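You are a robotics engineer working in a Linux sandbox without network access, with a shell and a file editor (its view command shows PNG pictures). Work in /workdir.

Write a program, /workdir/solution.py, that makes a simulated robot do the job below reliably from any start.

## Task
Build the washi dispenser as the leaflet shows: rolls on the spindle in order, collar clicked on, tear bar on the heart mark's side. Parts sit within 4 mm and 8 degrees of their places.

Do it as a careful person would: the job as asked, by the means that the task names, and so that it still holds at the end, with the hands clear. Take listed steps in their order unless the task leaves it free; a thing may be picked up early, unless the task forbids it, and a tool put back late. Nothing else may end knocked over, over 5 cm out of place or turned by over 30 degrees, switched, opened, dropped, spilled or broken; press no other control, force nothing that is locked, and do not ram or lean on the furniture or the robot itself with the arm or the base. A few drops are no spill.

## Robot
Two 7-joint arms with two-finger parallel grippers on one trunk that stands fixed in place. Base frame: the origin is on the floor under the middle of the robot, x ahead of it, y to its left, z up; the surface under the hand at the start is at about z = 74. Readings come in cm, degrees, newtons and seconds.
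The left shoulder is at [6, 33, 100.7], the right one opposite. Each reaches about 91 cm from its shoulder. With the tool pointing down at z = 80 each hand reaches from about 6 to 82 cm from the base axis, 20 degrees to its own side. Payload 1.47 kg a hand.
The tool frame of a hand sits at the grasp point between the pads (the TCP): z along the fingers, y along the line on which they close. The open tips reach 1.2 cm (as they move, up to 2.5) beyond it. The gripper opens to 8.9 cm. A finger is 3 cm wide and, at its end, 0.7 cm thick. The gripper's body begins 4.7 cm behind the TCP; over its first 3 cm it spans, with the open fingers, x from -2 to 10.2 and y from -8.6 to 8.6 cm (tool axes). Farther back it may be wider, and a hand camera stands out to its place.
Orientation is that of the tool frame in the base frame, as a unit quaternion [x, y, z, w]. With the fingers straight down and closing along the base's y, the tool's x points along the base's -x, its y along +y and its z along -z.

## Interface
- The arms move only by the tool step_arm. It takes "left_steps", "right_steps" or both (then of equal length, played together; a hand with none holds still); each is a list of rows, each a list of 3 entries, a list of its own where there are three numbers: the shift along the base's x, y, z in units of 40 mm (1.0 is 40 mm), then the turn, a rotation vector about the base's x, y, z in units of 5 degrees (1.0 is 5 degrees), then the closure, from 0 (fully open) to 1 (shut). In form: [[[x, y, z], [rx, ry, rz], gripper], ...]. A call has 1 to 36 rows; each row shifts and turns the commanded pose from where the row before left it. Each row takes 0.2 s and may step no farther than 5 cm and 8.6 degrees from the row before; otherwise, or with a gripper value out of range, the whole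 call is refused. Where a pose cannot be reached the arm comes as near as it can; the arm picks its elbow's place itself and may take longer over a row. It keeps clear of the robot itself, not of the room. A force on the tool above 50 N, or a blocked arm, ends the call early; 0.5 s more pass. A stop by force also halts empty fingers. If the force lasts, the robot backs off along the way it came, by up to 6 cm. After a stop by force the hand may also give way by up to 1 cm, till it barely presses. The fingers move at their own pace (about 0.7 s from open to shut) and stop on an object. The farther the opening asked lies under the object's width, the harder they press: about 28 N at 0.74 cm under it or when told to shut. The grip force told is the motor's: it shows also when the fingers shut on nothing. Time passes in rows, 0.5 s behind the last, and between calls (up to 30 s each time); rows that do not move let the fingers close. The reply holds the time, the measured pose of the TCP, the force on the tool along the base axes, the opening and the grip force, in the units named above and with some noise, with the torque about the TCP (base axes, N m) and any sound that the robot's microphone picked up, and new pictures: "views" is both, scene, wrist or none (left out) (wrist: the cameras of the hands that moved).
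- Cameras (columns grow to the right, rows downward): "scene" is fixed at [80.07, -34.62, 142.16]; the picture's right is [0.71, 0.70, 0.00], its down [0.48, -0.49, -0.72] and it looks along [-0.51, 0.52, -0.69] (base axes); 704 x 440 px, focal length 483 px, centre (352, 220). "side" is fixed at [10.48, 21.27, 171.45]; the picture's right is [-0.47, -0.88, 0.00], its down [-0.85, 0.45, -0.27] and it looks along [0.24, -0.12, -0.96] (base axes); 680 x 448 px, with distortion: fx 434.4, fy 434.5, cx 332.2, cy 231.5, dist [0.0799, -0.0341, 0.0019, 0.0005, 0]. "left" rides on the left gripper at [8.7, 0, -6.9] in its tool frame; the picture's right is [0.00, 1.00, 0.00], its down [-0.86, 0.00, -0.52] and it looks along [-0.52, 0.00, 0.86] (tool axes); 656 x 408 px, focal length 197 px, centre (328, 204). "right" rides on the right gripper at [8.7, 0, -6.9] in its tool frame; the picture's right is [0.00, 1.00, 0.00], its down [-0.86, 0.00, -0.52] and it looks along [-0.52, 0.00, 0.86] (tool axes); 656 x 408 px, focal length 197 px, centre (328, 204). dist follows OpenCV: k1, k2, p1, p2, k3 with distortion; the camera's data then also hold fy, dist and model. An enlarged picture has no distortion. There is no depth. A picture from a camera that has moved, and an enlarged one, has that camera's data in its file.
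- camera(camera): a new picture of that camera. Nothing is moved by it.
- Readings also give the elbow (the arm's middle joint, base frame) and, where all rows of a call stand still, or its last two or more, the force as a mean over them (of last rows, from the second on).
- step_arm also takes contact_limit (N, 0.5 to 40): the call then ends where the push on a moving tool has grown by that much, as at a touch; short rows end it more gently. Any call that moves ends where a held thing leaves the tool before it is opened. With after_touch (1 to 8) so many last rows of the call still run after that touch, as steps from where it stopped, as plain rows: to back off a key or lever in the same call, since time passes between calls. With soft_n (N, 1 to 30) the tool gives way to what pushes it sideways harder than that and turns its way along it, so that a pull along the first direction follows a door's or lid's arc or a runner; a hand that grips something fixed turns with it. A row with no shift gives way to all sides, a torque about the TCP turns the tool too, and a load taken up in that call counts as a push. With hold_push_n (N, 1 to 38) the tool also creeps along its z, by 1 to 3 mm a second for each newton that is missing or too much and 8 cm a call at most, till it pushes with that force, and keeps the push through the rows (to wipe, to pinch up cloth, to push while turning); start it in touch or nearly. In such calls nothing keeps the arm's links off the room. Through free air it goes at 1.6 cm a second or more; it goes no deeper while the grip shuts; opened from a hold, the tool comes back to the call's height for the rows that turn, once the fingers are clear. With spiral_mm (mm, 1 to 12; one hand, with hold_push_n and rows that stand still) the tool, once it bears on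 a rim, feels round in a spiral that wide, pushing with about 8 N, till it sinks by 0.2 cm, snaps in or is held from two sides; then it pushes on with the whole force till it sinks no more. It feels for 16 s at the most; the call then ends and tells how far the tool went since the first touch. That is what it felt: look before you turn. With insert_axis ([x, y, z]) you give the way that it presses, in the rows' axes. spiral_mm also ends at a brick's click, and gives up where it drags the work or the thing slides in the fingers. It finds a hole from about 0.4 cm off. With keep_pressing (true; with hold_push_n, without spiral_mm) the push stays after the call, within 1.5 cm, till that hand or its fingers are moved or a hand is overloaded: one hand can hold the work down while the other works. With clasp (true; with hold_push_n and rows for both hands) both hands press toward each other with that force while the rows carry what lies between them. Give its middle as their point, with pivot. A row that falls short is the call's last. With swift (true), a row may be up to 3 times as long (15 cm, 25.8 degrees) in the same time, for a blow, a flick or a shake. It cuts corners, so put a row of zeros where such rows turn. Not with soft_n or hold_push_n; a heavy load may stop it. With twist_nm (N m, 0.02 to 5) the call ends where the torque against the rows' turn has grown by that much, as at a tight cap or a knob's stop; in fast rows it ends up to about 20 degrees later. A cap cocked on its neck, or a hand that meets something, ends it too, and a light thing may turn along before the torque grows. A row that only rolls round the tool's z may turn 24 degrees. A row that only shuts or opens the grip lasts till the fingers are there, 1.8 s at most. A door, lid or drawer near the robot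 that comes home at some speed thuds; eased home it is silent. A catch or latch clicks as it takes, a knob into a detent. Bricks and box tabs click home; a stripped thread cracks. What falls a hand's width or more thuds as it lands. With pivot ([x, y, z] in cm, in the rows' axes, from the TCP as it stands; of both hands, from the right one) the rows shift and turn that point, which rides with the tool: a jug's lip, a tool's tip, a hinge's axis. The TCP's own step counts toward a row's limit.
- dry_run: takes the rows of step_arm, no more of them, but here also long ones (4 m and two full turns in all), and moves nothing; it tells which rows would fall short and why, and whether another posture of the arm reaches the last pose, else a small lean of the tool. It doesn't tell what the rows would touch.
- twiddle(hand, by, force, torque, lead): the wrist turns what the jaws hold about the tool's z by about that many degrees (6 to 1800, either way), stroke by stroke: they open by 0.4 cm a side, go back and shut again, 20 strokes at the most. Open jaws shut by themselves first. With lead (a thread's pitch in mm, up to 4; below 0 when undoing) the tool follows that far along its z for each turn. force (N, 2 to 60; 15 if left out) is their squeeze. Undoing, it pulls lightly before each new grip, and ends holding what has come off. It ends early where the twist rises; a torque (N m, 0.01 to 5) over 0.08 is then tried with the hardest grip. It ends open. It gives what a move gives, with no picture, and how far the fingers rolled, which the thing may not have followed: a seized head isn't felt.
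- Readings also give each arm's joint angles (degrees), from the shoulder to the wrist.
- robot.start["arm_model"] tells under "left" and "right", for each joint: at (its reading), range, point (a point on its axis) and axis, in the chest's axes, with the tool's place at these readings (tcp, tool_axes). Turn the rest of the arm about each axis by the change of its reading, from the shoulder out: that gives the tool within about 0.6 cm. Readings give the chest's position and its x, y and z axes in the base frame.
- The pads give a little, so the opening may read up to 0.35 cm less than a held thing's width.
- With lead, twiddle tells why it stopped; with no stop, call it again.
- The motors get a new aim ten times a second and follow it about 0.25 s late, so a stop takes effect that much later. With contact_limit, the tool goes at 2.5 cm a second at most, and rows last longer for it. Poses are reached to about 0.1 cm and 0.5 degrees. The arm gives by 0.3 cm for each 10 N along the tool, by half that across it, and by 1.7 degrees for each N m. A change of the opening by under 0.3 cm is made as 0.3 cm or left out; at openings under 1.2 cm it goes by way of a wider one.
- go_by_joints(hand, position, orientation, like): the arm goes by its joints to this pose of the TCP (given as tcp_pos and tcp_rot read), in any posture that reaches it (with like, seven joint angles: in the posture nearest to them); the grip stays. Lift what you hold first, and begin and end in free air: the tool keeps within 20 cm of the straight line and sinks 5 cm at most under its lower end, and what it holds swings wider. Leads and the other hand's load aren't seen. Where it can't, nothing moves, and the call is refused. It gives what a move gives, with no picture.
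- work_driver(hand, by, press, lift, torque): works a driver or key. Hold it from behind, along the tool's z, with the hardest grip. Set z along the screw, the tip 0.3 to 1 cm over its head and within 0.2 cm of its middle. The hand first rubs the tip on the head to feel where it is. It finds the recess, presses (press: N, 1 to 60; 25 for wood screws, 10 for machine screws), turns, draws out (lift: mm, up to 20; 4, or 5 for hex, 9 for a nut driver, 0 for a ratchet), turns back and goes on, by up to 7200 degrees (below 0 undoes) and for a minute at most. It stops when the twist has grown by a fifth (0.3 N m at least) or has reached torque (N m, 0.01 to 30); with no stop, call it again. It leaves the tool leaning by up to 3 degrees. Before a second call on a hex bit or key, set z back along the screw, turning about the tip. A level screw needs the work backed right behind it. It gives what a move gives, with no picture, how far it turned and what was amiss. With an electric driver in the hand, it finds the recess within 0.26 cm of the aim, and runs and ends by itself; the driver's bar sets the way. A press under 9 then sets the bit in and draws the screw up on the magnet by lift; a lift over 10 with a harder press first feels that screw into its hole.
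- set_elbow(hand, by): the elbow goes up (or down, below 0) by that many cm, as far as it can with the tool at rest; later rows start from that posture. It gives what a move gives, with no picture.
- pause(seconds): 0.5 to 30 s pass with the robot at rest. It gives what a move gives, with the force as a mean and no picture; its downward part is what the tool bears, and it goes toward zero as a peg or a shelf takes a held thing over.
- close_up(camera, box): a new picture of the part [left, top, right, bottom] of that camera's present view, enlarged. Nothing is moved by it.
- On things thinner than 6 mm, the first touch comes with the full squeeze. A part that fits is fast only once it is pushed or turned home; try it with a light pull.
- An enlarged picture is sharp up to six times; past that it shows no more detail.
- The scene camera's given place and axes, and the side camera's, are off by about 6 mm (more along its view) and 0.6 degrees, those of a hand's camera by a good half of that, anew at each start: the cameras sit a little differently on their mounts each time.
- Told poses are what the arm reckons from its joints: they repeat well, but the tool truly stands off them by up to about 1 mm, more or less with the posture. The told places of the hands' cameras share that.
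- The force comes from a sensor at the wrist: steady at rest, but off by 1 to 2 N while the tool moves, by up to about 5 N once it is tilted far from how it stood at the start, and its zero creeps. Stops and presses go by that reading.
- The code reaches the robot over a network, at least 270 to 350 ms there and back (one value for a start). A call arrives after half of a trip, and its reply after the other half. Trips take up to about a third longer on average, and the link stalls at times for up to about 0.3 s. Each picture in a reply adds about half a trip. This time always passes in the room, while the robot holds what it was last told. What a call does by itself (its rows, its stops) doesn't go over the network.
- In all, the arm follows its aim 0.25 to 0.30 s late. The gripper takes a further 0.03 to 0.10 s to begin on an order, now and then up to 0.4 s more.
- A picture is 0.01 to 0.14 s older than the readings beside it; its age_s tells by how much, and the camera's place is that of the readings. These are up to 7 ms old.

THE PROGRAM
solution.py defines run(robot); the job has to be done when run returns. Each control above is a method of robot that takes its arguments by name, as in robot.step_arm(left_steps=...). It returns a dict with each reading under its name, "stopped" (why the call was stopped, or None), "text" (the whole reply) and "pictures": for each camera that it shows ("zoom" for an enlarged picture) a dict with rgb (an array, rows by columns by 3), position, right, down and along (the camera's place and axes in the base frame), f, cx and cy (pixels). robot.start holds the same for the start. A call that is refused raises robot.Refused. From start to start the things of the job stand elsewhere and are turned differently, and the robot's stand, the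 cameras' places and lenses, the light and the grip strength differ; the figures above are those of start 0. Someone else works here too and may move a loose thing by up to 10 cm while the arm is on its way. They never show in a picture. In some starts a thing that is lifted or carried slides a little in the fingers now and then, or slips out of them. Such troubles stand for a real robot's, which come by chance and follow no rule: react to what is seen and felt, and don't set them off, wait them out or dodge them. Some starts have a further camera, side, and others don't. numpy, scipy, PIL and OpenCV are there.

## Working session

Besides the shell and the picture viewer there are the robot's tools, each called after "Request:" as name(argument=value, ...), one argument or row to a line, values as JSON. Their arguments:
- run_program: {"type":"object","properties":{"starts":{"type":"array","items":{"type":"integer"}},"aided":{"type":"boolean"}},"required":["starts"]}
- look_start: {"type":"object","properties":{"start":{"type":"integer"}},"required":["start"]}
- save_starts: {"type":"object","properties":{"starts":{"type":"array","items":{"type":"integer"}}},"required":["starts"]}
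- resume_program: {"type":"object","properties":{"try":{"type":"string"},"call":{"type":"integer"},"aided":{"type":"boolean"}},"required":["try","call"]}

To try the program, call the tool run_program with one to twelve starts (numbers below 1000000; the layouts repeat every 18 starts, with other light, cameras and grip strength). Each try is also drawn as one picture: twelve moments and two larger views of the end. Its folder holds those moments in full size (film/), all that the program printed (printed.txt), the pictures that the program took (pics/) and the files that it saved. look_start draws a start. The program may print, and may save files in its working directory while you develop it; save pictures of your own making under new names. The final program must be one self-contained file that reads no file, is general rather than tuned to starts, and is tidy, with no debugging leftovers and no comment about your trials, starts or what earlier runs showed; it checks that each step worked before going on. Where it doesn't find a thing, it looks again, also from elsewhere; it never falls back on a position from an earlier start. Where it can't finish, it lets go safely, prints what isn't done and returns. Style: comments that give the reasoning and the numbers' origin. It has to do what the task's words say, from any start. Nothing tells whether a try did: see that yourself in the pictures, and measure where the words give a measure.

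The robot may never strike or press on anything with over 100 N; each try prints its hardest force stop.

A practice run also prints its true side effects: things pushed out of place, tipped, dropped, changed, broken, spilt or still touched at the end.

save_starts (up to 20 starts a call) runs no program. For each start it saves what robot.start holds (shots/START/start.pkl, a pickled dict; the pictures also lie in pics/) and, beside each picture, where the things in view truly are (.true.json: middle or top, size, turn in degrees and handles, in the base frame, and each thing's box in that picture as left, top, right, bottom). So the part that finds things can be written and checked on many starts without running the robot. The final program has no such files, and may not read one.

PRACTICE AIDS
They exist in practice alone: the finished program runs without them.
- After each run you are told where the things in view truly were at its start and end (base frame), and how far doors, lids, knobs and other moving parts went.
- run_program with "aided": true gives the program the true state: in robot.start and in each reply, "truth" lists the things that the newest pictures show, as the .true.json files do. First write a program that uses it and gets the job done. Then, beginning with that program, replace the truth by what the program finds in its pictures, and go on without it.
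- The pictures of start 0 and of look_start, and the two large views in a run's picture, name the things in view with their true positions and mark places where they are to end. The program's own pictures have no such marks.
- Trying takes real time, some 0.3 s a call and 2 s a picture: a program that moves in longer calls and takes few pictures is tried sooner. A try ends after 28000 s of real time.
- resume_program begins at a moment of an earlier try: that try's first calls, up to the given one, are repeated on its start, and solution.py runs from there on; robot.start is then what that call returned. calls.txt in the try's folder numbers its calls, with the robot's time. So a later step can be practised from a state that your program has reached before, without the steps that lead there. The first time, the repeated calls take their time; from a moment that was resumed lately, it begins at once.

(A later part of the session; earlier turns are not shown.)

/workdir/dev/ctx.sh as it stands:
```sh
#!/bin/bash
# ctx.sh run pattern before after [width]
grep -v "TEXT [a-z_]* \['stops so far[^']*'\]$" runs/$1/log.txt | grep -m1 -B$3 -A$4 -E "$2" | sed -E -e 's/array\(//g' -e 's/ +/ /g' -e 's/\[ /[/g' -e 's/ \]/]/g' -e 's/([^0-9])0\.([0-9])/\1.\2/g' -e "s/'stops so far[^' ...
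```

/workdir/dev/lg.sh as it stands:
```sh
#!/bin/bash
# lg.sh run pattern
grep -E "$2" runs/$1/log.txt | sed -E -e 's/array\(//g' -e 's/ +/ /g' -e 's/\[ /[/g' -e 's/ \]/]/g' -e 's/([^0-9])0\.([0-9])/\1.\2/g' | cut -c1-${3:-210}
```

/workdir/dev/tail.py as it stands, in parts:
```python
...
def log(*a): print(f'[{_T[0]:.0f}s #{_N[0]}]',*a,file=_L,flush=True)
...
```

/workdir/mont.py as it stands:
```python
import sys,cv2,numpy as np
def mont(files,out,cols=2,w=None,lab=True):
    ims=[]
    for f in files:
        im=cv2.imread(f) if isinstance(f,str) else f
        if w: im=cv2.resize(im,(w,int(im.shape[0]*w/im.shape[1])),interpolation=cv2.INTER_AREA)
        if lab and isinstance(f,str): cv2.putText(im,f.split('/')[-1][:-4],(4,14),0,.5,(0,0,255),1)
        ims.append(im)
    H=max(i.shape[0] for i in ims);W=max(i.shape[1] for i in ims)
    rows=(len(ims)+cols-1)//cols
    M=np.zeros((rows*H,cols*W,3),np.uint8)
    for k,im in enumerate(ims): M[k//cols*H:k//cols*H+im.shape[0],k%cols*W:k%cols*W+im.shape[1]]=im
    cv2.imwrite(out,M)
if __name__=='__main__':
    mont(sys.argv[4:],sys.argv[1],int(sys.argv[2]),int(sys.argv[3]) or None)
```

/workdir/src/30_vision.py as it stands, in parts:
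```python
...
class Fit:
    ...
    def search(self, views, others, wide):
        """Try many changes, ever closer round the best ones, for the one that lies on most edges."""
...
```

Request:
run_program(
  starts=[300,302,305,306,307,308,310,311,313,314,315,317],
)

```text
start 300: the program ran to its end; ended at 81 s after 39 calls; force stops 0; side effects: none; picture: runs/018_start300/film.png
truly, at the start (base frame, cm): dispenser cheek middle [30.2, 31.4, 78.7], turned -90.0 degrees; dispenser cheek middle [36.2, 31.4, 78.7], turned -90.0 degrees; tear bar middle [45.7, 31.0, 76.5], turned -90.0 degrees; roll spindle middle [52.0, 26.6, 76.7], turned -166.0 degrees; washi roll middle [29.2, -11.5, 75.8], turned -90.0 degrees; washi roll middle [42.8, -12.4, 75.8], turned 77.0 degrees; washi roll middle [26.9, -3.4, 75.8], turned -40.0 degrees; washi roll middle [24.4, 13.1, 75.8], turned 0.0 degrees; washi roll middle [48.7, -0.6, 75.8], turned -128.0 degrees; spindle collar middle [49.6, 17.2, 75.6], turned 74.0 degrees; dispenser base middle [34.2, 12.0, 76.0], turned -90.0 degrees; dispenser kit board middle [39.2, 12.0, 75.4], turned -90.0 degrees; folded teal t-shirt middle [58.2, -28.4, 77.0], turned -89.0 degrees; folded teal t-shirt middle [58.8, -27.8, 75.0], turned -91.0 degrees; dispenser leaflet middle [68.9, 18.2, 87.3], turned -84.0 degrees; yellow t-shirt middle [61.3, 53.3, 77.7], its own corners (two of the hem, then the upper outer ends) [[62.8, 48.5, 74.5], [56.8, 50.2, 74.6], [52.6, 53.1, 74.5], [62.6, 56.8, 74.6]], the middle of its top edge [56.8, 51.5, 79.1], 18% lying open
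truly, at the end (base frame, cm): dispenser cheek middle [30.2, 31.4, 78.7], turned -90.0 degrees; dispenser cheek middle [36.2, 31.4, 78.7], turned -90.0 degrees; tear bar middle [45.7, 31.0, 76.5], turned -90.0 degrees; roll spindle middle [52.0, 26.6, 76.7], turned -166.0 degrees; washi roll middle [29.2, -11.5, 75.8], turned -90.0 degrees; washi roll middle [42.8, -12.4, 75.8], turned 77.0 degrees; washi roll middle [26.9, -3.4, 75.8], turned -40.0 degrees; washi roll middle [24.4, 13.1, 75.8], turned 0.0 degrees; washi roll middle [48.7, -0.6, 75.8], turned -128.0 degrees; spindle collar middle [49.6, 17.2, 75.6], turned 74.0 degrees; dispenser base middle [34.2, 12.0, 76.0], turned -90.0 degrees; dispenser kit board middle [39.2, 12.0, 75.4], turned -90.0 degrees; dispenser leaflet middle [68.9, 18.2, 87.3], turned -84.0 degrees
there is no clear way for the right arm
there is no clear way for the right arm
there is no clear way for the right arm
there is no clear way for the right arm
there is no clear way for the right arm
there is no clear way for the right arm
there is no clear way for the right arm
there is no clear way for the right arm
there is no clear way for the right arm
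Not done: find the kit; stand the spindle up; thread the pink roll; thread the teal roll; thread the orange roll; thread the purple roll; thread the black roll; set the collar on; click the collar home; find the heart mark; set the first cheek in; set the second cheek in; lay the spindle in the notches; set the tear bar in; check the dispenser

start 302: the program ran to its end; ended at 78 s after 38 calls; force stops 0; side effects: none; picture: runs/018_start302/film.png
truly, at the start (base frame, cm): dispenser cheek middle [30.2, 31.4, 78.7], turned -90.0 degrees; dispenser cheek middle [36.2, 31.4, 78.7], turned -90.0 degrees; tear bar middle [45.7, 31.0, 76.5], turned -90.0 degrees; roll spindle middle [42.6, -11.8, 76.7], turned 47.0 degrees; washi roll middle [30.9, -0.7, 75.8], turned -97.0 degrees; washi roll middle [52.9, -6.1, 75.8], turned 172.0 degrees; washi roll middle [53.6, 0.3, 75.8], turned 85.0 degrees; washi roll middle [23.2, -3.4, 75.5], turned 81.0 degrees; washi roll middle [52.5, 21.6, 75.8], turned -151.0 degrees; spindle collar middle [42.6, -1.8, 75.6], turned 16.0 degrees; dispenser base middle [34.2, 12.0, 76.0], turned -90.0 degrees; dispenser kit board middle [39.2, 12.0, 75.4], turned -90.0 degrees; dispenser leaflet middle [71.7, 14.1, 87.3], turned -93.0 degrees; yellow t-shirt middle [61.4, 53.3, 77.7], its own corners (two of the hem, then the upper outer ends) [[62.8, 48.4, 74.5], [56.8, 50.2, 74.6], [52.7, 53.1, 74.5], [62.7, 56.8, 74.6]], the middle of its top edge [56.8, 51.5, 79.1], 18% lying open; folded teal t-shirt middle [58.2, -28.4, 77.0], turned -89.0 degrees; t-shirt basket middle [60.2, 53.0, 77.2], turned 0.0 degrees
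truly, at the end (base frame, cm): dispenser cheek middle [30.2, 31.4, 78.7], turned -90.0 degrees; dispenser cheek middle [36.2, 31.4, 78.7], turned -90.0 degrees; tear bar middle [45.7, 31.0, 76.5], turned -90.0 degrees; roll spindle middle [42.6, -11.8, 76.7], turned 47.0 degrees; washi roll middle [30.9, -0.7, 75.8], turned -97.0 degrees; washi roll middle [52.9, -6.1, 75.8], turned 172.0 degrees; washi roll middle [53.6, 0.3, 75.8], turned 85.0 degrees; washi roll middle [23.2, -3.4, 75.5], turned 81.0 degrees; washi roll middle [52.5, 21.6, 75.8], turned -151.0 degrees; spindle collar middle [42.6, -1.8, 75.6], turned 16.0 degrees; dispenser base middle [34.2, 12.0, 76.0], turned -90.0 degrees; dispenser kit board middle [39.2, 12.0, 75.4], turned -90.0 degrees; dispenser leaflet middle [71.7, 14.1, 87.3], turned -93.0 degrees
there is no clear way for the right arm
there is no clear way for the right arm
there is no clear way for the right arm
there is no clear way for the right arm
there is no clear way for the right arm
there is no clear way for the right arm
there is no clear way for the right arm
there is no clear way for the right arm
there is no clear way for the right arm
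Not done: find the kit; stand the spindle up; thread the pink roll; thread the teal roll; thread the orange roll; thread the purple roll; thread the black roll; set the collar on; click the collar home; find the heart mark; set the first cheek in; set the second cheek in; lay the spindle in the notches; set the tear bar in; check the dispenser

start 305: the program ran to its end; ended at 822 s after 509 calls; force stops 0; side effects: none; picture: runs/018_start305/film.png
truly, at the start (base frame, cm): dispenser cheek middle [40.2, 26.4, 78.7], turned -90.0 degrees; dispenser cheek middle [46.2, 26.4, 78.7], turned -90.0 degrees; tear bar middle [55.7, 26.0, 76.5], turned -90.0 degrees; roll spindle middle [59.3, 32.8, 76.7], turned -123.0 degrees; washi roll middle [35.8, -19.4, 75.8], turned -57.0 degrees; washi roll middle [45.9, -14.6, 75.8], turned -54.0 degrees; washi roll middle [38.4, -9.0, 75.8], turned -59.0 degrees; washi roll middle [54.7, 5.9, 75.8], turned 80.0 degrees; washi roll middle [53.5, -3.6, 75.8], turned 104.0 degrees; spindle collar middle [60.5, -8.2, 75.6], turned -131.0 degrees; dispenser base middle [44.2, 7.0, 76.0], turned -90.0 degrees; dispenser kit board middle [49.2, 7.0, 75.4], turned -90.0 degrees; yellow t-shirt middle [71.3, 48.3, 77.7], its own corners (two of the hem, then the upper outer ends) [[72.8, 43.5, 74.5], [66.8, 45.2, 74.6], [62.6, 48.1, 74.5], [72.6, 51.8, 74.6]], the middle of its top edge [66.8, 46.5, 79.1], 18% lying open; t-shirt basket middle [70.2, 48.0, 77.2], turned 0.0 degrees; folded teal t-shirt middle [68.2, -33.4, 77.0], turned -89.0 degrees; folded teal t-shirt middle [68.8, -32.8, 75.0], turned -91.0 degrees
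truly, at the end (base frame, cm): dispenser cheek middle [41.5, 23.9, 80.1], turned -71.0 degrees; dispenser cheek middle [44.3, 1.4, 79.0], turned 0.0 degrees; tear bar middle [55.7, 26.0, 76.5], turned -90.0 degrees; roll spindle middle [59.2, 1.6, 81.9], turned 106.0 degrees; washi roll middle [59.2, 1.6, 78.8], turned 4.0 degrees; washi roll middle [59.2, 1.5, 80.3], turned -10.0 degrees; washi roll middle [59.2, 1.5, 81.8], turned -14.0 degrees; washi roll middle [59.3, 1.6, 83.3], turned 96.0 degrees; washi roll middle [59.3, 1.5, 84.8], turned 88.0 degrees; spindle collar middle [59.2, 1.6, 86.5], turned -132.0 degrees; dispenser base middle [44.2, 7.0, 76.0], turned -90.0 degrees; dispenser kit board middle [49.2, 7.0, 75.4], turned -90.0 degrees; yellow t-shirt middle [71.3, 48.3, 77.7], its own corners (two of the hem, then the upper outer ends) [[72.8, 43.5, 74.5], [66.8, 45.2, 74.6], [62.6, 48.1, 74.5], [72.6, 51.8, 74.6]], the middle of its top edge [66.8, 46.5, 79.1], 18% lying open; t-shirt basket middle [70.2, 48.0, 77.2], turned 0.0 degrees; folded teal t-shirt middle [68.2, -33.4, 77.0], turned -89.0 degrees; folded teal t-shirt middle [68.8, -32.8, 75.0], turned -91.0 degrees
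the pink roll has left the fingers
the second cheek has left the fingers
there is no way to take the second cheek
there is no way to take the second cheek
the second cheek is no longer where it was
there is no way to take the second cheek
the second cheek is no longer where it was
Not done: set the second cheek in; lay the spindle in the notches; set the tear bar in; check the dispenser

start 306: the program ran to its end; ended at 760 s after 420 calls; force stops 0; side effects: none; picture: runs/018_start306/film.png
truly, at the start (base frame, cm): dispenser cheek middle [30.2, 31.4, 78.7], turned -90.0 degrees; dispenser cheek middle [36.2, 31.4, 78.7], turned -90.0 degrees; tear bar middle [45.7, 31.0, 76.5], turned -90.0 degrees; roll spindle middle [47.1, 18.9, 76.7], turned -54.0 degrees; washi roll middle [27.4, -0.7, 75.8], turned 68.0 degrees; washi roll middle [41.9, -12.3, 75.8], turned 45.0 degrees; washi roll middle [54.1, 17.2, 75.8], turned -68.0 degrees; washi roll middle [51.7, -11.3, 75.8], turned 38.0 degrees; washi roll middle [29.5, -14.0, 75.8], turned 162.0 degrees; spindle collar middle [53.6, 0.7, 75.6], turned 45.0 degrees; yellow t-shirt middle [61.3, 53.3, 77.7], its own corners (two of the hem, then the upper outer ends) [[62.8, 48.5, 74.5], [56.8, 50.2, 74.6], [52.6, 53.1, 74.5], [62.6, 56.8, 74.6]], the middle of its top edge [56.8, 51.5, 79.1], 18% lying open; t-shirt basket middle [60.2, 53.0, 77.2], turned 0.0 degrees; dispenser base middle [34.2, 12.0, 76.0], turned -90.0 degrees; dispenser kit board middle [39.2, 12.0, 75.4], turned -90.0 degrees; folded teal t-shirt middle [58.2, -28.4, 77.0], turned -89.0 degrees; folded teal t-shirt middle [58.8, -27.8, 75.0], turned -91.0 degrees
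truly, at the end (base frame, cm): dispenser cheek middle [30.2, 31.4, 78.7], turned -90.0 degrees; dispenser cheek middle [36.2, 31.4, 78.7], turned -90.0 degrees; tear bar middle [45.7, 31.0, 76.5], turned -90.0 degrees; roll spindle middle [49.3, 6.5, 81.9], turned -28.0 degrees; washi roll middle [49.3, 6.4, 78.8], turned 119.0 degrees; washi roll middle [49.3, 6.5, 80.3], turned 62.0 degrees; washi roll middle [49.2, 6.5, 81.8], turned -66.0 degrees; washi roll middle [49.3, 6.5, 83.3], turned 68.0 degrees; washi roll middle [49.3, 6.4, 84.8], turned -167.0 degrees; spindle collar middle [49.3, 6.5, 86.4], turned 137.0 degrees; yellow t-shirt middle [61.3, 53.3, 77.7], its own corners (two of the hem, then the upper outer ends) [[62.8, 48.5, 74.5], [56.8, 50.2, 74.6], [52.6, 53.1, 74.5], [62.6, 56.8, 74.6]], the middle of its top edge [56.8, 51.5, 79.1], 18% lying open; t-shirt basket middle [60.2, 53.0, 77.2], turned 0.0 degrees; dispenser base middle [34.2, 12.0, 76.0], turned -90.0 degrees; dispenser kit board middle [39.2, 12.0, 75.4], turned -90.0 degrees; folded teal t-shirt middle [58.2, -28.4, 77.0], turned -89.0 degrees; folded teal t-shirt middle [58.8, -27.8, 75.0], turned -91.0 degrees
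the collar has left the fingers
the collar hasn't clicked on
the collar hasn't clicked on
the collar hasn't clicked on
the collar hasn't clicked on
the collar hasn't clicked on
the collar hasn't clicked on
Not done: click the collar home; find the heart mark; set the first cheek in; set the second cheek in; lay the spindle in the notches; set the tear bar in; check the dispenser

start 307: the program ran to its end; ended at 803 s after 471 calls; force stops 0; side effects: none; picture: runs/018_start307/film.png
truly, at the start (base frame, cm): dispenser cheek middle [45.2, 21.4, 78.7], turned -90.0 degrees; dispenser cheek middle [51.2, 21.4, 78.7], turned -90.0 degrees; tear bar middle [60.7, 21.0, 76.5], turned -90.0 degrees; roll spindle middle [76.7, -17.4, 75.6], turned -140.0 degrees; washi roll middle [62.5, -19.9, 75.8], turned 98.0 degrees; washi roll middle [46.0, -11.4, 75.8], turned -104.0 degrees; washi roll middle [65.9, 1.9, 75.8], turned 8.0 degrees; washi roll middle [58.8, 1.7, 75.8], turned -7.0 degrees; washi roll middle [39.9, 5.5, 75.8], turned 29.0 degrees; spindle collar middle [46.5, -24.1, 75.6], turned 116.0 degrees; dispenser base middle [49.2, 2.0, 76.0], turned -90.0 degrees; dispenser kit board middle [54.2, 2.0, 75.4], turned -90.0 degrees
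truly, at the end (base frame, cm): dispenser cheek middle [48.6, 12.4, 78.4], turned -30.0 degrees; dispenser cheek middle [49.3, -3.6, 79.0], turned 0.0 degrees; tear bar middle [60.7, 21.0, 76.5], turned -90.0 degrees; roll spindle middle [64.2, -3.5, 81.9], turned 35.0 degrees; washi roll middle [64.2, -3.5, 78.8], turned 149.0 degrees; washi roll middle [64.2, -3.5, 80.3], turned -79.0 degrees; washi roll middle [64.2, -3.5, 81.8], turned 11.0 degrees; washi roll middle [64.3, -3.4, 83.3], turned -7.0 degrees; washi roll middle [64.3, -3.4, 84.8], turned 45.0 degrees; spindle collar middle [64.2, -3.5, 86.5], turned 72.0 degrees; dispenser base middle [49.2, 2.0, 76.0], turned -90.0 degrees; dispenser kit board middle [54.2, 2.0, 75.4], turned -90.0 degrees
the spindle has left the fingers
the second cheek has left the fingers
not found: second cheek
there is no way to take the second cheek
there is no way to take the second cheek
there is no way to take the second cheek
there is no way to take the second cheek
Not done: set the second cheek in; lay the spindle in the notches; set the tear bar in; check the dispenser

start 308: the program ran to its end; ended at 367 s after 127 calls; force stops 0; side effects: none; picture: runs/018_start308/film.png
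truly, at the start (base frame, cm): dispenser cheek middle [40.2, 16.4, 78.7], turned -90.0 degrees; dispenser cheek middle [46.2, 16.4, 78.7], turned -90.0 degrees; tear bar middle [55.7, 16.0, 76.5], turned -90.0 degrees; roll spindle middle [48.7, 9.2, 77.2], turned 141.0 degrees; washi roll middle [33.3, -13.4, 75.5], turned 127.0 degrees; washi roll middle [55.4, -26.3, 75.8], turned 124.0 degrees; washi roll middle [64.7, 0.2, 75.6], turned 50.0 degrees; washi roll middle [63.0, -15.7, 75.8], turned 82.0 degrees; washi roll middle [55.9, 0.7, 75.8], turned 136.0 degrees; spindle collar middle [53.4, -6.8, 75.6], turned -81.0 degrees; dispenser base middle [44.2, -3.0, 76.0], turned -90.0 degrees; dispenser kit board middle [49.2, -3.0, 75.4], turned -90.0 degrees; yellow t-shirt middle [71.3, 38.3, 77.7], its own corners (two of the hem, then the upper outer ends) [[72.8, 33.5, 74.5], [66.8, 35.2, 74.6], [62.6, 38.1, 74.5], [72.6, 41.8, 74.6]], the middle of its top edge [66.8, 36.5, 79.1], 18% lying open; t-shirt basket middle [70.2, 38.0, 77.2], turned 0.0 degrees; folded teal t-shirt middle [68.2, -43.4, 77.0], turned -89.0 degrees
truly, at the end (base frame, cm): dispenser cheek middle [40.2, 16.4, 78.7], turned -90.0 degrees; dispenser cheek middle [46.2, 16.4, 78.7], turned -90.0 degrees; tear bar middle [55.7, 16.0, 76.5], turned -90.0 degrees; roll spindle middle [48.7, 9.2, 77.2], turned 141.0 degrees; washi roll middle [33.3, -13.4, 75.5], turned 127.0 degrees; washi roll middle [55.4, -26.3, 75.8], turned 124.0 degrees; washi roll middle [64.7, 0.2, 75.6], turned 50.0 degrees; washi roll middle [63.0, -15.7, 75.8], turned 82.0 degrees; washi roll middle [55.9, 0.7, 75.8], turned 136.0 degrees; spindle collar middle [53.4, -6.8, 75.6], turned -81.0 degrees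; dispenser base middle [44.2, -3.0, 76.0], turned -90.0 degrees; dispenser kit board middle [49.2, -3.0, 75.4], turned -90.0 degrees; yellow t-shirt middle [71.3, 38.3, 77.7], its own corners (two of the hem, then the upper outer ends) [[72.8, 33.5, 74.5], [66.8, 35.2, 74.6], [62.6, 38.1, 74.5], [72.6, 41.8, 74.6]], the middle of its top edge [66.8, 36.5, 79.1], 18% lying open; t-shirt basket middle [70.2, 38.0, 77.2], turned 0.0 degrees; folded teal t-shirt middle [68.2, -43.4, 77.0], turned -89.0 degrees
the spindle is no longer where it was
the spindle is no longer where it was
the spindle is no longer where it was
the spindle is no longer where it was
the spindle is no longer where it was
the spindle is no longer where it was
Not done: stand the spindle up; thread the pink roll; thread the teal roll; thread the orange roll; thread the purple roll; thread the black roll; set the collar on; click the collar home; find the heart mark; set the first cheek in; set the second cheek in; lay the spindle in the notches; set the tear bar in; check the dispenser

start 310: the program ran to its end; ended at 847 s after 682 calls; force stops 0; side effects: none; picture: runs/018_start310/film.png
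truly, at the start (base frame, cm): dispenser cheek middle [30.2, 21.4, 78.7], turned -90.0 degrees; dispenser cheek middle [36.2, 21.4, 78.7], turned -90.0 degrees; tear bar middle [45.7, 21.0, 76.5], turned -90.0 degrees; roll spindle middle [41.2, 5.4, 76.7], turned 6.0 degrees; washi roll middle [27.9, -25.9, 75.8], turned 40.0 degrees; washi roll middle [36.0, -19.7, 75.8], turned 47.0 degrees; washi roll middle [52.3, -9.3, 75.8], turned 104.0 degrees; washi roll middle [32.7, -9.3, 75.8], turned 76.0 degrees; washi roll middle [23.7, -7.4, 75.7], turned -8.0 degrees; spindle collar middle [44.5, 5.5, 75.6], turned 20.0 degrees; dispenser kit board middle [39.2, 2.0, 75.4], turned -90.0 degrees; yellow t-shirt middle [61.3, 43.3, 77.7], its own corners (two of the hem, then the upper outer ends) [[62.8, 38.5, 74.5], [56.8, 40.2, 74.6], [52.6, 43.1, 74.5], [62.6, 46.8, 74.6]], the middle of its top edge [56.8, 41.5, 79.1], 18% lying open; dispenser base middle [34.2, 2.0, 76.0], turned -90.0 degrees; dispenser leaflet middle [71.1, 7.2, 87.3], turned -100.0 degrees; t-shirt basket middle [60.2, 43.0, 77.2], turned 0.0 degrees; folded teal t-shirt middle [58.2, -38.4, 77.0], turned -89.0 degrees
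truly, at the end (base frame, cm): dispenser cheek middle [30.2, 21.4, 78.7], turned -90.0 degrees; dispenser cheek middle [36.2, 21.4, 78.7], turned -90.0 degrees; tear bar middle [45.7, 21.0, 76.5], turned -90.0 degrees; roll spindle middle [49.2, -3.5, 81.9], turned -121.0 degrees; washi roll middle [49.2, -3.5, 78.8], turned 125.0 degrees; washi roll middle [49.1, -3.5, 80.3], turned 93.0 degrees; washi roll middle [49.5, -4.0, 85.8], turned 116.0 degrees; washi roll middle [32.7, -9.3, 75.8], turned 76.0 degrees; washi roll middle [23.7, -7.4, 75.6], turned -8.0 degrees; spindle collar middle [44.5, 5.5, 75.6], turned 20.0 degrees; dispenser kit board middle [39.2, 2.0, 75.4], turned -90.0 degrees; dispenser base middle [34.2, 2.0, 76.0], turned -90.0 degrees; yellow t-shirt middle [61.3, 43.3, 77.7], its own corners (two of the hem, then the upper outer ends) [[62.8, 38.5, 74.5], [56.8, 40.2, 74.6], [52.6, 43.1, 74.5], [62.6, 46.8, 74.6]], the middle of its top edge [56.8, 41.5, 79.1], 18% lying open; dispenser leaflet middle [71.1, 7.2, 87.3], turned -100.0 degrees; t-shirt basket middle [60.2, 43.0, 77.2], turned 0.0 degrees; folded teal t-shirt middle [58.2, -38.4, 77.0], turned -89.0 degrees
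the orange roll has left the fingers
not found: orange roll
not found: orange roll
not found: orange roll
not found: orange roll
not found: orange roll
Not done: thread the orange roll; thread the purple roll; thread the black roll; set the collar on; click the collar home; find the heart mark; set the first cheek in; set the second cheek in; lay the spindle in the notches; set the tear bar in; check the dispenser

start 311: the program ran to its end; ended at 951 s after 538 calls; force stops 0; side effects: none; picture: runs/018_start311/film.png
truly, at the start (base frame, cm): dispenser cheek middle [30.2, 21.4, 78.7], turned -90.0 degrees; dispenser cheek middle [36.2, 21.4, 78.7], turned -90.0 degrees; tear bar middle [45.7, 21.0, 76.5], turned -90.0 degrees; roll spindle middle [41.1, 16.5, 76.7], turned 175.0 degrees; washi roll middle [52.4, -18.2, 75.8], turned -170.0 degrees; washi roll middle [31.9, -22.7, 75.8], turned -17.0 degrees; washi roll middle [45.6, 2.4, 75.8], turned 179.0 degrees; washi roll middle [55.0, -11.2, 75.5], turned -24.0 degrees; washi roll middle [39.5, -10.1, 75.8], turned 78.0 degrees; spindle collar middle [26.2, -10.2, 75.6], turned -23.0 degrees; yellow t-shirt middle [61.4, 43.3, 77.7], its own corners (two of the hem, then the upper outer ends) [[62.8, 38.4, 74.5], [56.8, 40.2, 74.6], [52.7, 43.1, 74.5], [62.7, 46.8, 74.6]], the middle of its top edge [56.8, 41.5, 79.1], 18% lying open; dispenser base middle [34.2, 2.0, 76.0], turned -90.0 degrees; t-shirt basket middle [60.2, 43.0, 77.2], turned 0.0 degrees; dispenser kit board middle [39.2, 2.0, 75.4], turned -90.0 degrees; dispenser leaflet middle [72.9, 2.7, 87.3], turned -93.0 degrees
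truly, at the end (base frame, cm): dispenser cheek middle [34.3, 7.5, 79.0], turned 0.0 degrees; dispenser cheek middle [34.3, -3.6, 79.0], turned 0.0 degrees; tear bar middle [31.2, 1.9, 80.3], turned -90.0 degrees; roll spindle middle [35.5, 2.0, 81.0], turned -180.0 degrees; washi roll middle [35.5, 5.1, 81.0], turned -180.0 degrees; washi roll middle [35.5, 3.4, 81.0], turned 0.0 degrees; washi roll middle [35.5, 1.9, 81.0], turned -180.0 degrees; washi roll middle [35.5, 0.3, 81.0], turned 0.0 degrees; washi roll middle [35.6, -1.2, 81.0], turned -180.0 degrees; spindle collar middle [35.5, -2.5, 81.0], turned 0.0 degrees; yellow t-shirt middle [61.4, 43.3, 77.7], its own corners (two of the hem, then the upper outer ends) [[62.8, 38.4, 74.5], [56.8, 40.2, 74.6], [52.7, 43.1, 74.5], [62.7, 46.8, 74.6]], the middle of its top edge [56.8, 41.5, 79.1], 18% lying open; dispenser base middle [34.2, 2.0, 76.0], turned -90.0 degrees; t-shirt basket middle [60.2, 43.0, 77.2], turned 0.0 degrees; dispenser kit board middle [39.2, 2.0, 75.4], turned -90.0 degrees; dispenser leaflet middle [72.9, 2.7, 87.3], turned -93.0 degrees
the collar has left the fingers
the first cheek has left the fingers
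there is no way to take the first cheek
there is no way to take the first cheek
the tear bar has left the fingers
the fingers closed to 0.0 cm on the tear bar
there is no clear way for the left arm
there is no clear way for the left arm
there is no clear way for the left arm
there is no clear way for the left arm
there is no clear way for the left arm
there is no clear way for the left arm
Not done: check the dispenser

start 313: the program ran to its end; ended at 592 s after 328 calls; force stops 0; side effects: none; picture: runs/018_start313/film.png
truly, at the start (base frame, cm): dispenser cheek middle [30.2, 16.4, 78.7], turned -90.0 degrees; dispenser cheek middle [36.2, 16.4, 78.7], turned -90.0 degrees; tear bar middle [45.7, 16.0, 76.5], turned -90.0 degrees; roll spindle middle [44.1, -3.5, 76.7], turned -41.0 degrees; washi roll middle [28.0, -28.3, 75.8], turned -4.0 degrees; washi roll middle [52.8, -15.0, 75.8], turned -93.0 degrees; washi roll middle [38.4, -27.1, 75.8], turned -134.0 degrees; washi roll middle [25.3, 0.7, 75.8], turned -80.0 degrees; washi roll middle [45.2, -17.0, 75.8], turned 130.0 degrees; spindle collar middle [23.8, -17.6, 75.5], turned -77.0 degrees; folded teal t-shirt middle [58.2, -43.4, 77.0], turned -89.0 degrees; folded teal t-shirt middle [58.8, -42.9, 75.0], turned -91.0 degrees; dispenser kit board middle [39.2, -3.0, 75.4], turned -90.0 degrees; dispenser base middle [34.2, -3.0, 76.0], turned -90.0 degrees; yellow t-shirt middle [61.4, 38.3, 77.7], its own corners (two of the hem, then the upper outer ends) [[62.8, 33.4, 74.5], [56.8, 35.2, 74.6], [52.7, 38.1, 74.5], [62.7, 41.8, 74.6]], the middle of its top edge [56.8, 36.5, 79.1], 18% lying open; dispenser leaflet middle [73.4, -3.9, 87.3], turned -86.0 degrees
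truly, at the end (base frame, cm): dispenser cheek middle [30.2, 16.4, 78.7], turned -90.0 degrees; dispenser cheek middle [41.7, 6.3, 76.3], turned -71.0 degrees; tear bar middle [45.7, 16.0, 76.5], turned -90.0 degrees; roll spindle middle [49.2, -8.5, 81.9], turned -30.0 degrees; washi roll middle [49.2, -8.4, 78.8], turned 90.0 degrees; washi roll middle [49.2, -8.4, 80.3], turned -90.0 degrees; washi roll middle [49.2, -8.4, 81.8], turned -74.0 degrees; washi roll middle [49.2, -8.4, 83.3], turned -138.0 degrees; washi roll middle [49.2, -8.4, 84.8], turned 158.0 degrees; spindle collar middle [49.2, -8.5, 86.5], turned -149.0 degrees; folded teal t-shirt middle [58.2, -43.4, 77.0], turned -89.0 degrees; folded teal t-shirt middle [58.8, -42.9, 75.0], turned -91.0 degrees; dispenser kit board middle [39.2, -3.0, 75.4], turned -90.0 degrees; dispenser base middle [34.2, -3.0, 76.0], turned -90.0 degrees; yellow t-shirt middle [61.4, 38.3, 77.7], its own corners (two of the hem, then the upper outer ends) [[62.8, 33.4, 74.5], [56.8, 35.2, 74.6], [52.7, 38.1, 74.5], [62.7, 41.8, 74.6]], the middle of its top edge [56.8, 36.5, 79.1], 18% lying open; dispenser leaflet middle [73.4, -3.9, 87.3], turned -86.0 degrees
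the black roll has left the fingers
the first cheek has left the fingers
the first cheek has left the fingers
there is no way to take the first cheek
there is no way to take the first cheek
there is no way to take the first cheek
there is no way to take the first cheek
Not done: set the first cheek in; set the second cheek in; lay the spindle in the notches; set the tear bar in; check the dispenser

start 314: the program ran to its end; ended at 907 s after 561 calls; force stops 0; side effects: none; picture: runs/018_start314/film.png
truly, at the start (base frame, cm): dispenser cheek middle [30.2, 26.4, 78.7], turned -90.0 degrees; dispenser cheek middle [36.2, 26.4, 78.7], turned -90.0 degrees; tear bar middle [45.7, 26.0, 76.5], turned -90.0 degrees; roll spindle middle [58.8, 26.8, 75.6], turned 8.0 degrees; washi roll middle [37.0, -14.6, 75.8], turned 60.0 degrees; washi roll middle [52.4, -14.5, 75.8], turned 177.0 degrees; washi roll middle [27.0, -18.7, 75.8], turned 120.0 degrees; washi roll middle [30.7, -4.6, 75.8], turned 152.0 degrees; washi roll middle [48.4, 6.7, 75.8], turned 15.0 degrees; spindle collar middle [48.8, -4.9, 75.6], turned 110.0 degrees; dispenser kit board middle [39.2, 7.0, 75.4], turned -90.0 degrees; dispenser base middle [34.2, 7.0, 76.0], turned -90.0 degrees; yellow t-shirt middle [61.4, 48.3, 77.7], its own corners (two of the hem, then the upper outer ends) [[62.8, 43.4, 74.5], [56.8, 45.2, 74.6], [52.7, 48.1, 74.5], [62.7, 51.8, 74.6]], the middle of its top edge [56.8, 46.5, 79.1], 18% lying open; t-shirt basket middle [60.2, 48.0, 77.2], turned 0.0 degrees; dispenser leaflet middle [73.4, 6.7, 87.3], turned -80.0 degrees; folded teal t-shirt middle [58.2, -33.4, 77.0], turned -89.0 degrees
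truly, at the end (base frame, cm): dispenser cheek middle [33.8, 17.0, 78.4], turned -26.0 degrees; dispenser cheek middle [34.2, 1.4, 79.0], turned -1.0 degrees; tear bar middle [45.7, 26.0, 76.5], turned -90.0 degrees; roll spindle middle [49.2, 1.5, 81.9], turned -69.0 degrees; washi roll middle [49.2, 1.4, 78.8], turned 87.0 degrees; washi roll middle [49.2, 1.5, 80.3], turned -179.0 degrees; washi roll middle [49.2, 1.5, 81.8], turned 151.0 degrees; washi roll middle [49.2, 1.5, 83.3], turned -179.0 degrees; washi roll middle [49.2, 1.4, 84.8], turned 45.0 degrees; spindle collar middle [49.2, 1.5, 86.5], turned 86.0 degrees; dispenser kit board middle [39.2, 7.0, 75.4], turned -90.0 degrees; dispenser base middle [34.2, 7.0, 76.0], turned -90.0 degrees; yellow t-shirt middle [61.4, 48.3, 77.7], its own corners (two of the hem, then the upper outer ends) [[62.8, 43.4, 74.5], [56.8, 45.2, 74.6], [52.7, 48.1, 74.5], [62.7, 51.8, 74.6]], the middle of its top edge [56.8, 46.5, 79.1], 18% lying open; t-shirt basket middle [60.2, 48.0, 77.2], turned 0.0 degrees; dispenser leaflet middle [73.4, 6.7, 87.3], turned -80.0 degrees; folded teal t-shirt middle [58.2, -33.4, 77.0], turned -89.0 degrees
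the orange roll isn't seen in its place
the collar has left the fingers
the second cheek has left the fingers
there is no way to take the second cheek
there is no way to take the second cheek
there is no way to take the second cheek
there is no way to take the second cheek
there is no way to take the second cheek
Not done: set the second cheek in; lay the spindle in the notches; set the tear bar in; check the dispenser

start 315: the program ran to its end; ended at 1089 s after 684 calls; force stops 0; side effects: none; picture: runs/018_start315/film.png
truly, at the start (base frame, cm): dispenser cheek middle [40.2, 26.4, 78.7], turned -90.0 degrees; dispenser cheek middle [46.2, 26.4, 78.7], turned -90.0 degrees; tear bar middle [55.7, 26.0, 76.5], turned -90.0 degrees; roll spindle middle [55.9, 15.4, 76.7], turned -105.0 degrees; washi roll middle [37.2, -19.2, 75.8], turned -38.0 degrees; washi roll middle [63.9, -5.2, 75.8], turned -71.0 degrees; washi roll middle [34.4, 9.0, 75.8], turned 129.0 degrees; washi roll middle [34.3, -8.9, 75.8], turned -175.0 degrees; washi roll middle [56.6, 7.3, 75.8], turned 176.0 degrees; spindle collar middle [53.2, -8.9, 75.6], turned -112.0 degrees; dispenser base middle [44.2, 7.0, 76.0], turned -90.0 degrees; dispenser kit board middle [49.2, 7.0, 75.4], turned -90.0 degrees; yellow t-shirt middle [71.3, 48.3, 77.7], its own corners (two of the hem, then the upper outer ends) [[72.8, 43.5, 74.5], [66.8, 45.2, 74.6], [62.6, 48.1, 74.5], [72.6, 51.8, 74.6]], the middle of its top edge [66.8, 46.5, 79.1], 18% lying open; t-shirt basket middle [70.2, 48.0, 77.2], turned 0.0 degrees; dispenser leaflet middle [83.3, 4.6, 87.3], turned -94.0 degrees; folded teal t-shirt middle [68.2, -33.4, 77.0], turned -89.0 degrees
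truly, at the end (base frame, cm): dispenser cheek middle [44.3, 12.5, 79.0], turned 0.0 degrees; dispenser cheek middle [44.3, 1.5, 79.0], turned 0.0 degrees; tear bar middle [41.2, 7.2, 80.3], turned -90.0 degrees; roll spindle middle [45.7, 7.0, 81.0], turned -180.0 degrees; washi roll middle [45.7, 10.1, 81.0], turned 0.0 degrees; washi roll middle [45.7, 8.3, 81.0], turned 0.0 degrees; washi roll middle [45.7, 6.8, 81.0], turned -180.0 degrees; washi roll middle [45.7, 5.3, 81.0], turned -180.0 degrees; washi roll middle [45.7, 3.8, 81.0], turned -180.0 degrees; spindle collar middle [45.7, 2.5, 81.0], turned 0.0 degrees; dispenser base middle [44.2, 7.0, 76.0], turned -90.0 degrees; dispenser kit board middle [49.2, 7.0, 75.4], turned -90.0 degrees; yellow t-shirt middle [71.3, 48.3, 77.7], its own corners (two of the hem, then the upper outer ends) [[72.8, 43.5, 74.5], [66.8, 45.2, 74.6], [62.6, 48.1, 74.5], [72.6, 51.8, 74.6]], the middle of its top edge [66.8, 46.5, 79.1], 18% lying open; t-shirt basket middle [70.2, 48.0, 77.2], turned 0.0 degrees; dispenser leaflet middle [83.3, 4.6, 87.3], turned -94.0 degrees; folded teal t-shirt middle [68.2, -33.4, 77.0], turned -89.0 degrees
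the orange roll has left the fingers
the first cheek has left the fingers
there is no way to take the second cheek
the tear bar has left the fingers
the tear bar is no longer where it was
the tear bar is no longer where it was
the tear bar is no longer where it was
the tear bar is no longer where it was
the tear bar is no longer where it was
Not done: set the tear bar in; check the dispenser

start 317: the program ran to its end; ended at 677 s after 362 calls; force stops 0; side effects: none; picture: runs/018_start317/film.png
truly, at the start (base frame, cm): dispenser cheek middle [30.2, 31.4, 78.7], turned -90.0 degrees; dispenser cheek middle [36.2, 31.4, 78.7], turned -90.0 degrees; tear bar middle [45.7, 31.0, 76.5], turned -90.0 degrees; roll spindle middle [45.3, 20.2, 76.7], turned 87.0 degrees; washi roll middle [34.3, -12.3, 75.8], turned -14.0 degrees; washi roll middle [54.6, -8.1, 75.7], turned -46.0 degrees; washi roll middle [42.0, -15.4, 75.8], turned 46.0 degrees; washi roll middle [24.9, -5.6, 75.8], turned 175.0 degrees; washi roll middle [39.6, 0.4, 75.8], turned 125.0 degrees; spindle collar middle [25.8, 10.4, 75.6], turned 3.0 degrees; dispenser kit board middle [39.2, 12.0, 75.4], turned -90.0 degrees; dispenser base middle [34.2, 12.0, 76.0], turned -90.0 degrees; dispenser leaflet middle [71.1, 12.1, 87.3], turned -83.0 degrees; yellow t-shirt middle [61.3, 53.3, 77.7], its own corners (two of the hem, then the upper outer ends) [[62.8, 48.5, 74.5], [56.8, 50.2, 74.6], [52.6, 53.1, 74.5], [62.6, 56.8, 74.6]], the middle of its top edge [56.8, 51.5, 79.1], 18% lying open; t-shirt basket middle [60.2, 53.0, 77.2], turned 0.0 degrees
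truly, at the end (base frame, cm): dispenser cheek middle [30.0, 23.0, 75.3], turned -6.0 degrees; dispenser cheek middle [34.3, 6.4, 79.0], turned 0.0 degrees; tear bar middle [45.7, 31.0, 76.5], turned -90.0 degrees; roll spindle middle [49.2, 6.5, 81.9], turned 123.0 degrees; washi roll middle [49.3, 6.5, 78.8], turned -1.0 degrees; washi roll middle [49.3, 6.5, 80.3], turned -60.0 degrees; washi roll middle [49.2, 6.5, 81.8], turned 45.0 degrees; washi roll middle [49.3, 6.6, 83.3], turned -170.0 degrees; washi roll middle [49.3, 6.5, 84.8], turned 123.0 degrees; spindle collar middle [49.2, 6.5, 86.5], turned 62.0 degrees; dispenser kit board middle [39.2, 12.0, 75.4], turned -90.0 degrees; dispenser base middle [34.2, 12.0, 76.0], turned -90.0 degrees; dispenser leaflet middle [71.1, 12.1, 87.3], turned -83.0 degrees; yellow t-shirt middle [61.3, 53.3, 77.7], its own corners (two of the hem, then the upper outer ends) [[62.8, 48.5, 74.5], [56.8, 50.2, 74.6], [52.6, 53.1, 74.5], [62.6, 56.8, 74.6]], the middle of its top edge [56.8, 51.5, 79.1], 18% lying open; t-shirt basket middle [60.2, 53.0, 77.2], turned 0.0 degrees
the spindle has left the fingers
the second cheek has left the fingers
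there is no way to take the second cheek
there is no way to take the second cheek
there is no way to take the second cheek
there is no way to take the second cheek
there is no way to take the second cheek
Not done: set the second cheek in; lay the spindle in the notches; set the tear bar in; check the dispenser
```

```bash
cd /workdir && for s in 305 306 307 310 311 313 314 315 317; do echo "== $s"; dev/lg.sh 018_start$s "DROP" 120; done; dev/ctx.sh 018_start300 TROUBLE 4 1 170; echo; dev/ctx.sh 018_start311 "no clear way" 6 1 170; echo; dev/lg.sh 018_start308 "spindle" 190 | head -8; echo;  dev/ctx.sh 018_start306 "DROP collar" 0 60 170 | grep -E "collar|push|TEXT" | head -20
```

```text
== 305
[112s #56] DROPS {'pink roll': .77, 'second cheek': .21, 'tear bar': .56}
[174s #90] DROP pink roll [55. -4.43 88.89]
[588s #322] DROP second cheek [41.4 23.96 82.91]
== 306
[115s #52] DROPS {'collar': .59, 'first cheek': .82, 'tear bar': .58}
[443s #220] DROP collar [51.15 4.44 92.43]
== 307
[150s #81] DROPS {'spindle': .84, 'second cheek': .67, 'tear bar': .09}
[160s #86] DROP spindle [64.31 -3.42 85.93]
[619s #321] DROP second cheek [48.43 12.4 81.57]
== 310
[108s #51] DROPS {'orange roll': .84, 'second cheek': .68, 'tear bar': .41}
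[275s #136] DROP orange roll [49.89 -4.41 91.48]
== 311
[97s #49] DROPS {'collar': .28, 'first cheek': .71, 'tear bar': .43}
[402s #209] DROP collar [32.9 -9.96 84.66]
[544s #295] DROP first cheek [36.77 3.94 82.]
[832s #467] DROP tear bar [31.32 1.84 86.03]
== 313
[102s #53] DROPS {'black roll': .55, 'first cheek': .59, 'tear bar': .74}
[356s #186] DROP black roll [47.69 -12.33 92.68]
[516s #275] DROP first cheek [37.13 2. 82.57]
== 314
[100s #51] DROPS {'collar': .2, 'second cheek': .71, 'tear bar': .52}
[480s #253] DROP collar [49.12 -3.7 93.39]
[652s #347] DROP second cheek [33.73 17.05 81.76]
== 315
[103s #50] DROPS {'orange roll': .27, 'first cheek': .75, 'tear bar': .2}
[264s #135] DROP orange roll [41.43 8.84 89.24]
[566s #304] DROP first cheek [46.35 7.97 81.4]
[784s #421] DROP tear bar [41.26 6.95 87.13]
== 317
[109s #51] DROPS {'spindle': .34, 'second cheek': .4, 'tear bar': .14}
[115s #53] DROP spindle [49.14 6.51 87.76]
[622s #323] DROP second cheek [32.52 26.57 82.69]
[45s #19] swing right [33.85 12.47 103.04] [57. 12. 3. 92. -4. 78. -69.] dq .6
[48s #20] swing right [29.66 9.46 94.5] [51. 4. 10. 116. -2. 59. -148.] dq 10.2
[54s #22] swing right [34.35 11.75 96.96] [57. 10. -0. 104. 4. 64. 110.] dq .4
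[54s #23] CAL right [-.12 .05 .21] [-.11 -.36 -.23] [34.12 12.01 77.]
[54s #23] TROUBLE there is no clear way for the right arm
[58s #25] TROUBLE there is no clear way for the right arm

[913s #515] open left 1.3 -> 1.28 .1 F [.7, .0, -.3]
[916s #516] line left [31.16 -.22 88.22] err [-.03 .08 0.] [0. 0. 0.] F [.5, .4, -.3] w 1.28 
[919s #518] open left 8.9 -> 8.87 .1 F [.4, .3, -.2]
[919s #520] CONFIRM tear bar 2 .86 467 [-.06 -.01 -.03 .54 .04 .09] | host .62 1159 [-.01 -.03 -.01 -.02 .15 .03] | obs [[-.11, .21, .18])] ('ERR', [.01, -.03, -.03]), np
[919s #520] STEP check_dispenser
[922s #521] line left [31.14 -.13 92.06] err [-.03 .09 0.] [0. 0. 0.] F [.3, .1, -.9] w 8.87 
[922s #521] TROUBLE there is no clear way for the left arm
[926s #524] line right [42.82 1.97 93.26] err [0. -.02 0.] [0. 0. 0.] F [-.4, -.1, -.3] w 1.28 

[54s #38] proposals spindle [(.53, [53, -7, 80]), (.33, [56, -1, 83]), (.24, [49, 8, 79]), (.24, [29, 8, 76]), (.19, [49, 11, 76]), (.18, [61, -14, 82])]
[54s #39] examine spindle .73 105 [53.31 -6.65 80.25] [.03 .04 1.] d [.25 2.68]
[54s #39] STEP spindle
[54s #39] PLAN spindle right [11. 21. 2. 108. 38. 61. 66.] w 3.0 G [1.48 -0. 1.57] [-.57 0. -.82] open 4.8 74.1s
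[108s #41] examine spindle .19 197 [53.44 -6.35 80.87] [.08 .07 .99] d [.47 3.6]
[108s #41] TROUBLE the spindle is no longer where it was
[115s #55] examine spindle .71 99 [53.3 -6.67 80.27] [.03 .03 1.] d [.98 .17]
[115s #55] PLAN spindle right [11. 21. 1. 109. 38. 61. -115.] w 3.0 G [1.48 0. 1.57] [-.57 0. -.82] open 4.8 34.5s

[443s #220] DROP collar [51.15 4.44 92.43]
[445s #221] TEXT step_arm ['heard: thud']
[445s #221] TROUBLE the collar has left the fingers
[453s #229] examine collar .08 226 [52.23 4.42 92.98] [-.41 .27 .87] d [1.26 28.71]
[453s #233] proposals collar [(.17, [36, 7, 79]), (.16, [46, 32, 76]), (.16, [62, 9, 79]), (.15, [32, 5, 79]), (.15, [23, 8, 76]), (.15, [63, 3, 79])]
[453s #234] examine collar .4 103 [35.21 5.69 78.93] [-0. 1. -.02] d [.96 1.41]
[453s #235] examine collar .33 95 [45.37 31.82 76.32] [1. .05 .03] d [1. 3.55]
[453s #236] examine collar .28 103 [61.97 8.02 78.7] [.02 1. .06] d [.6 14.15]
[453s #237] examine collar .46 103 [31.72 5.39 78.77] [0. 1. -.06] d [.08 3.19]
[453s #238] examine collar .06 104 [23.28 8.15 76.32] [-.01 1. -.03] d [.39 1.81]
[465s #240] examine collar .08 226 [52.31 4.39 92.89] [-.4 .25 .88] d [1.28 27.75]
[465s #244] proposals collar [(.18, [36, 7, 79]), (.17, [62, 8, 79]), (.16, [46, 32, 76]), (.16, [32, 5, 79]), (.15, [63, 3, 79]), (.15, [46, 35, 78])]
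[465s #245] examine collar .41 102 [35.19 6.24 78.9] [-0. 1. -.01] d [.5 .44]
[465s #246] examine collar .26 104 [62.01 8.08 78.65] [.06 1. .07] d [.29 12.02]
[465s #247] examine collar .34 89 [45.42 31.76 76.36] [-.99 -0. -.1] d [.94 175.12]
[465s #248] examine collar .44 104 [31.73 5.36 78.76] [0. 1. -.05] d [.1 2.9]
[465s #249] examine collar .44 102 [63.18 5. 78.3] [.01 -1. .04] d [2.43 177.97]
[476s #251] examine collar .08 254 [51.1 4.2 92.63] [.02 .99 -.15] d [.37 98.18]
[476s #255] proposals collar [(.15, [57, 47, 76]), (.13, [47, 53, 76]), (.13, [47, 51, 76]), (.13, [47, 56, 76]), (.13, [60, 29, 76]), (.13, [54, 51, 75])]
[476s #256] examine collar .26 103 [56.87 47.16 76.31] [.99 -.09 .07] d [.32 6.5]
```

```bash
cd /workdir && python3 - <<'E'
import glob,cv2
from mont import mont
ims=[]
for s,key in ((305,'second'),(307,'second'),(313,'first'),(314,'second'),(317,'second'),(315,'tear'),(310,'orange'),(308,'spindle')):
    import re
    L=[l for l in open(f'runs/018_start{s}/log.txt') if 'examine '+key in l]
    c=[(float(re.search(r'(cheek|bar|roll|spindle) ([\d.]+)',l)[2]),int(re.search(r'#(\d+)',l)[1])) for l in L[-14:]]
    n=max(c)[1]; f=glob.glob(f'runs/018_start{s}/o{n:03d}_*')[0]; im=cv2.imread(f); cv2.putText(im,str(s),(4,20),0,.7,(0,0,255),2); ims.append(im)
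mont(ims,'v/a.png',4,480)
E
```

```text
(no output)
```

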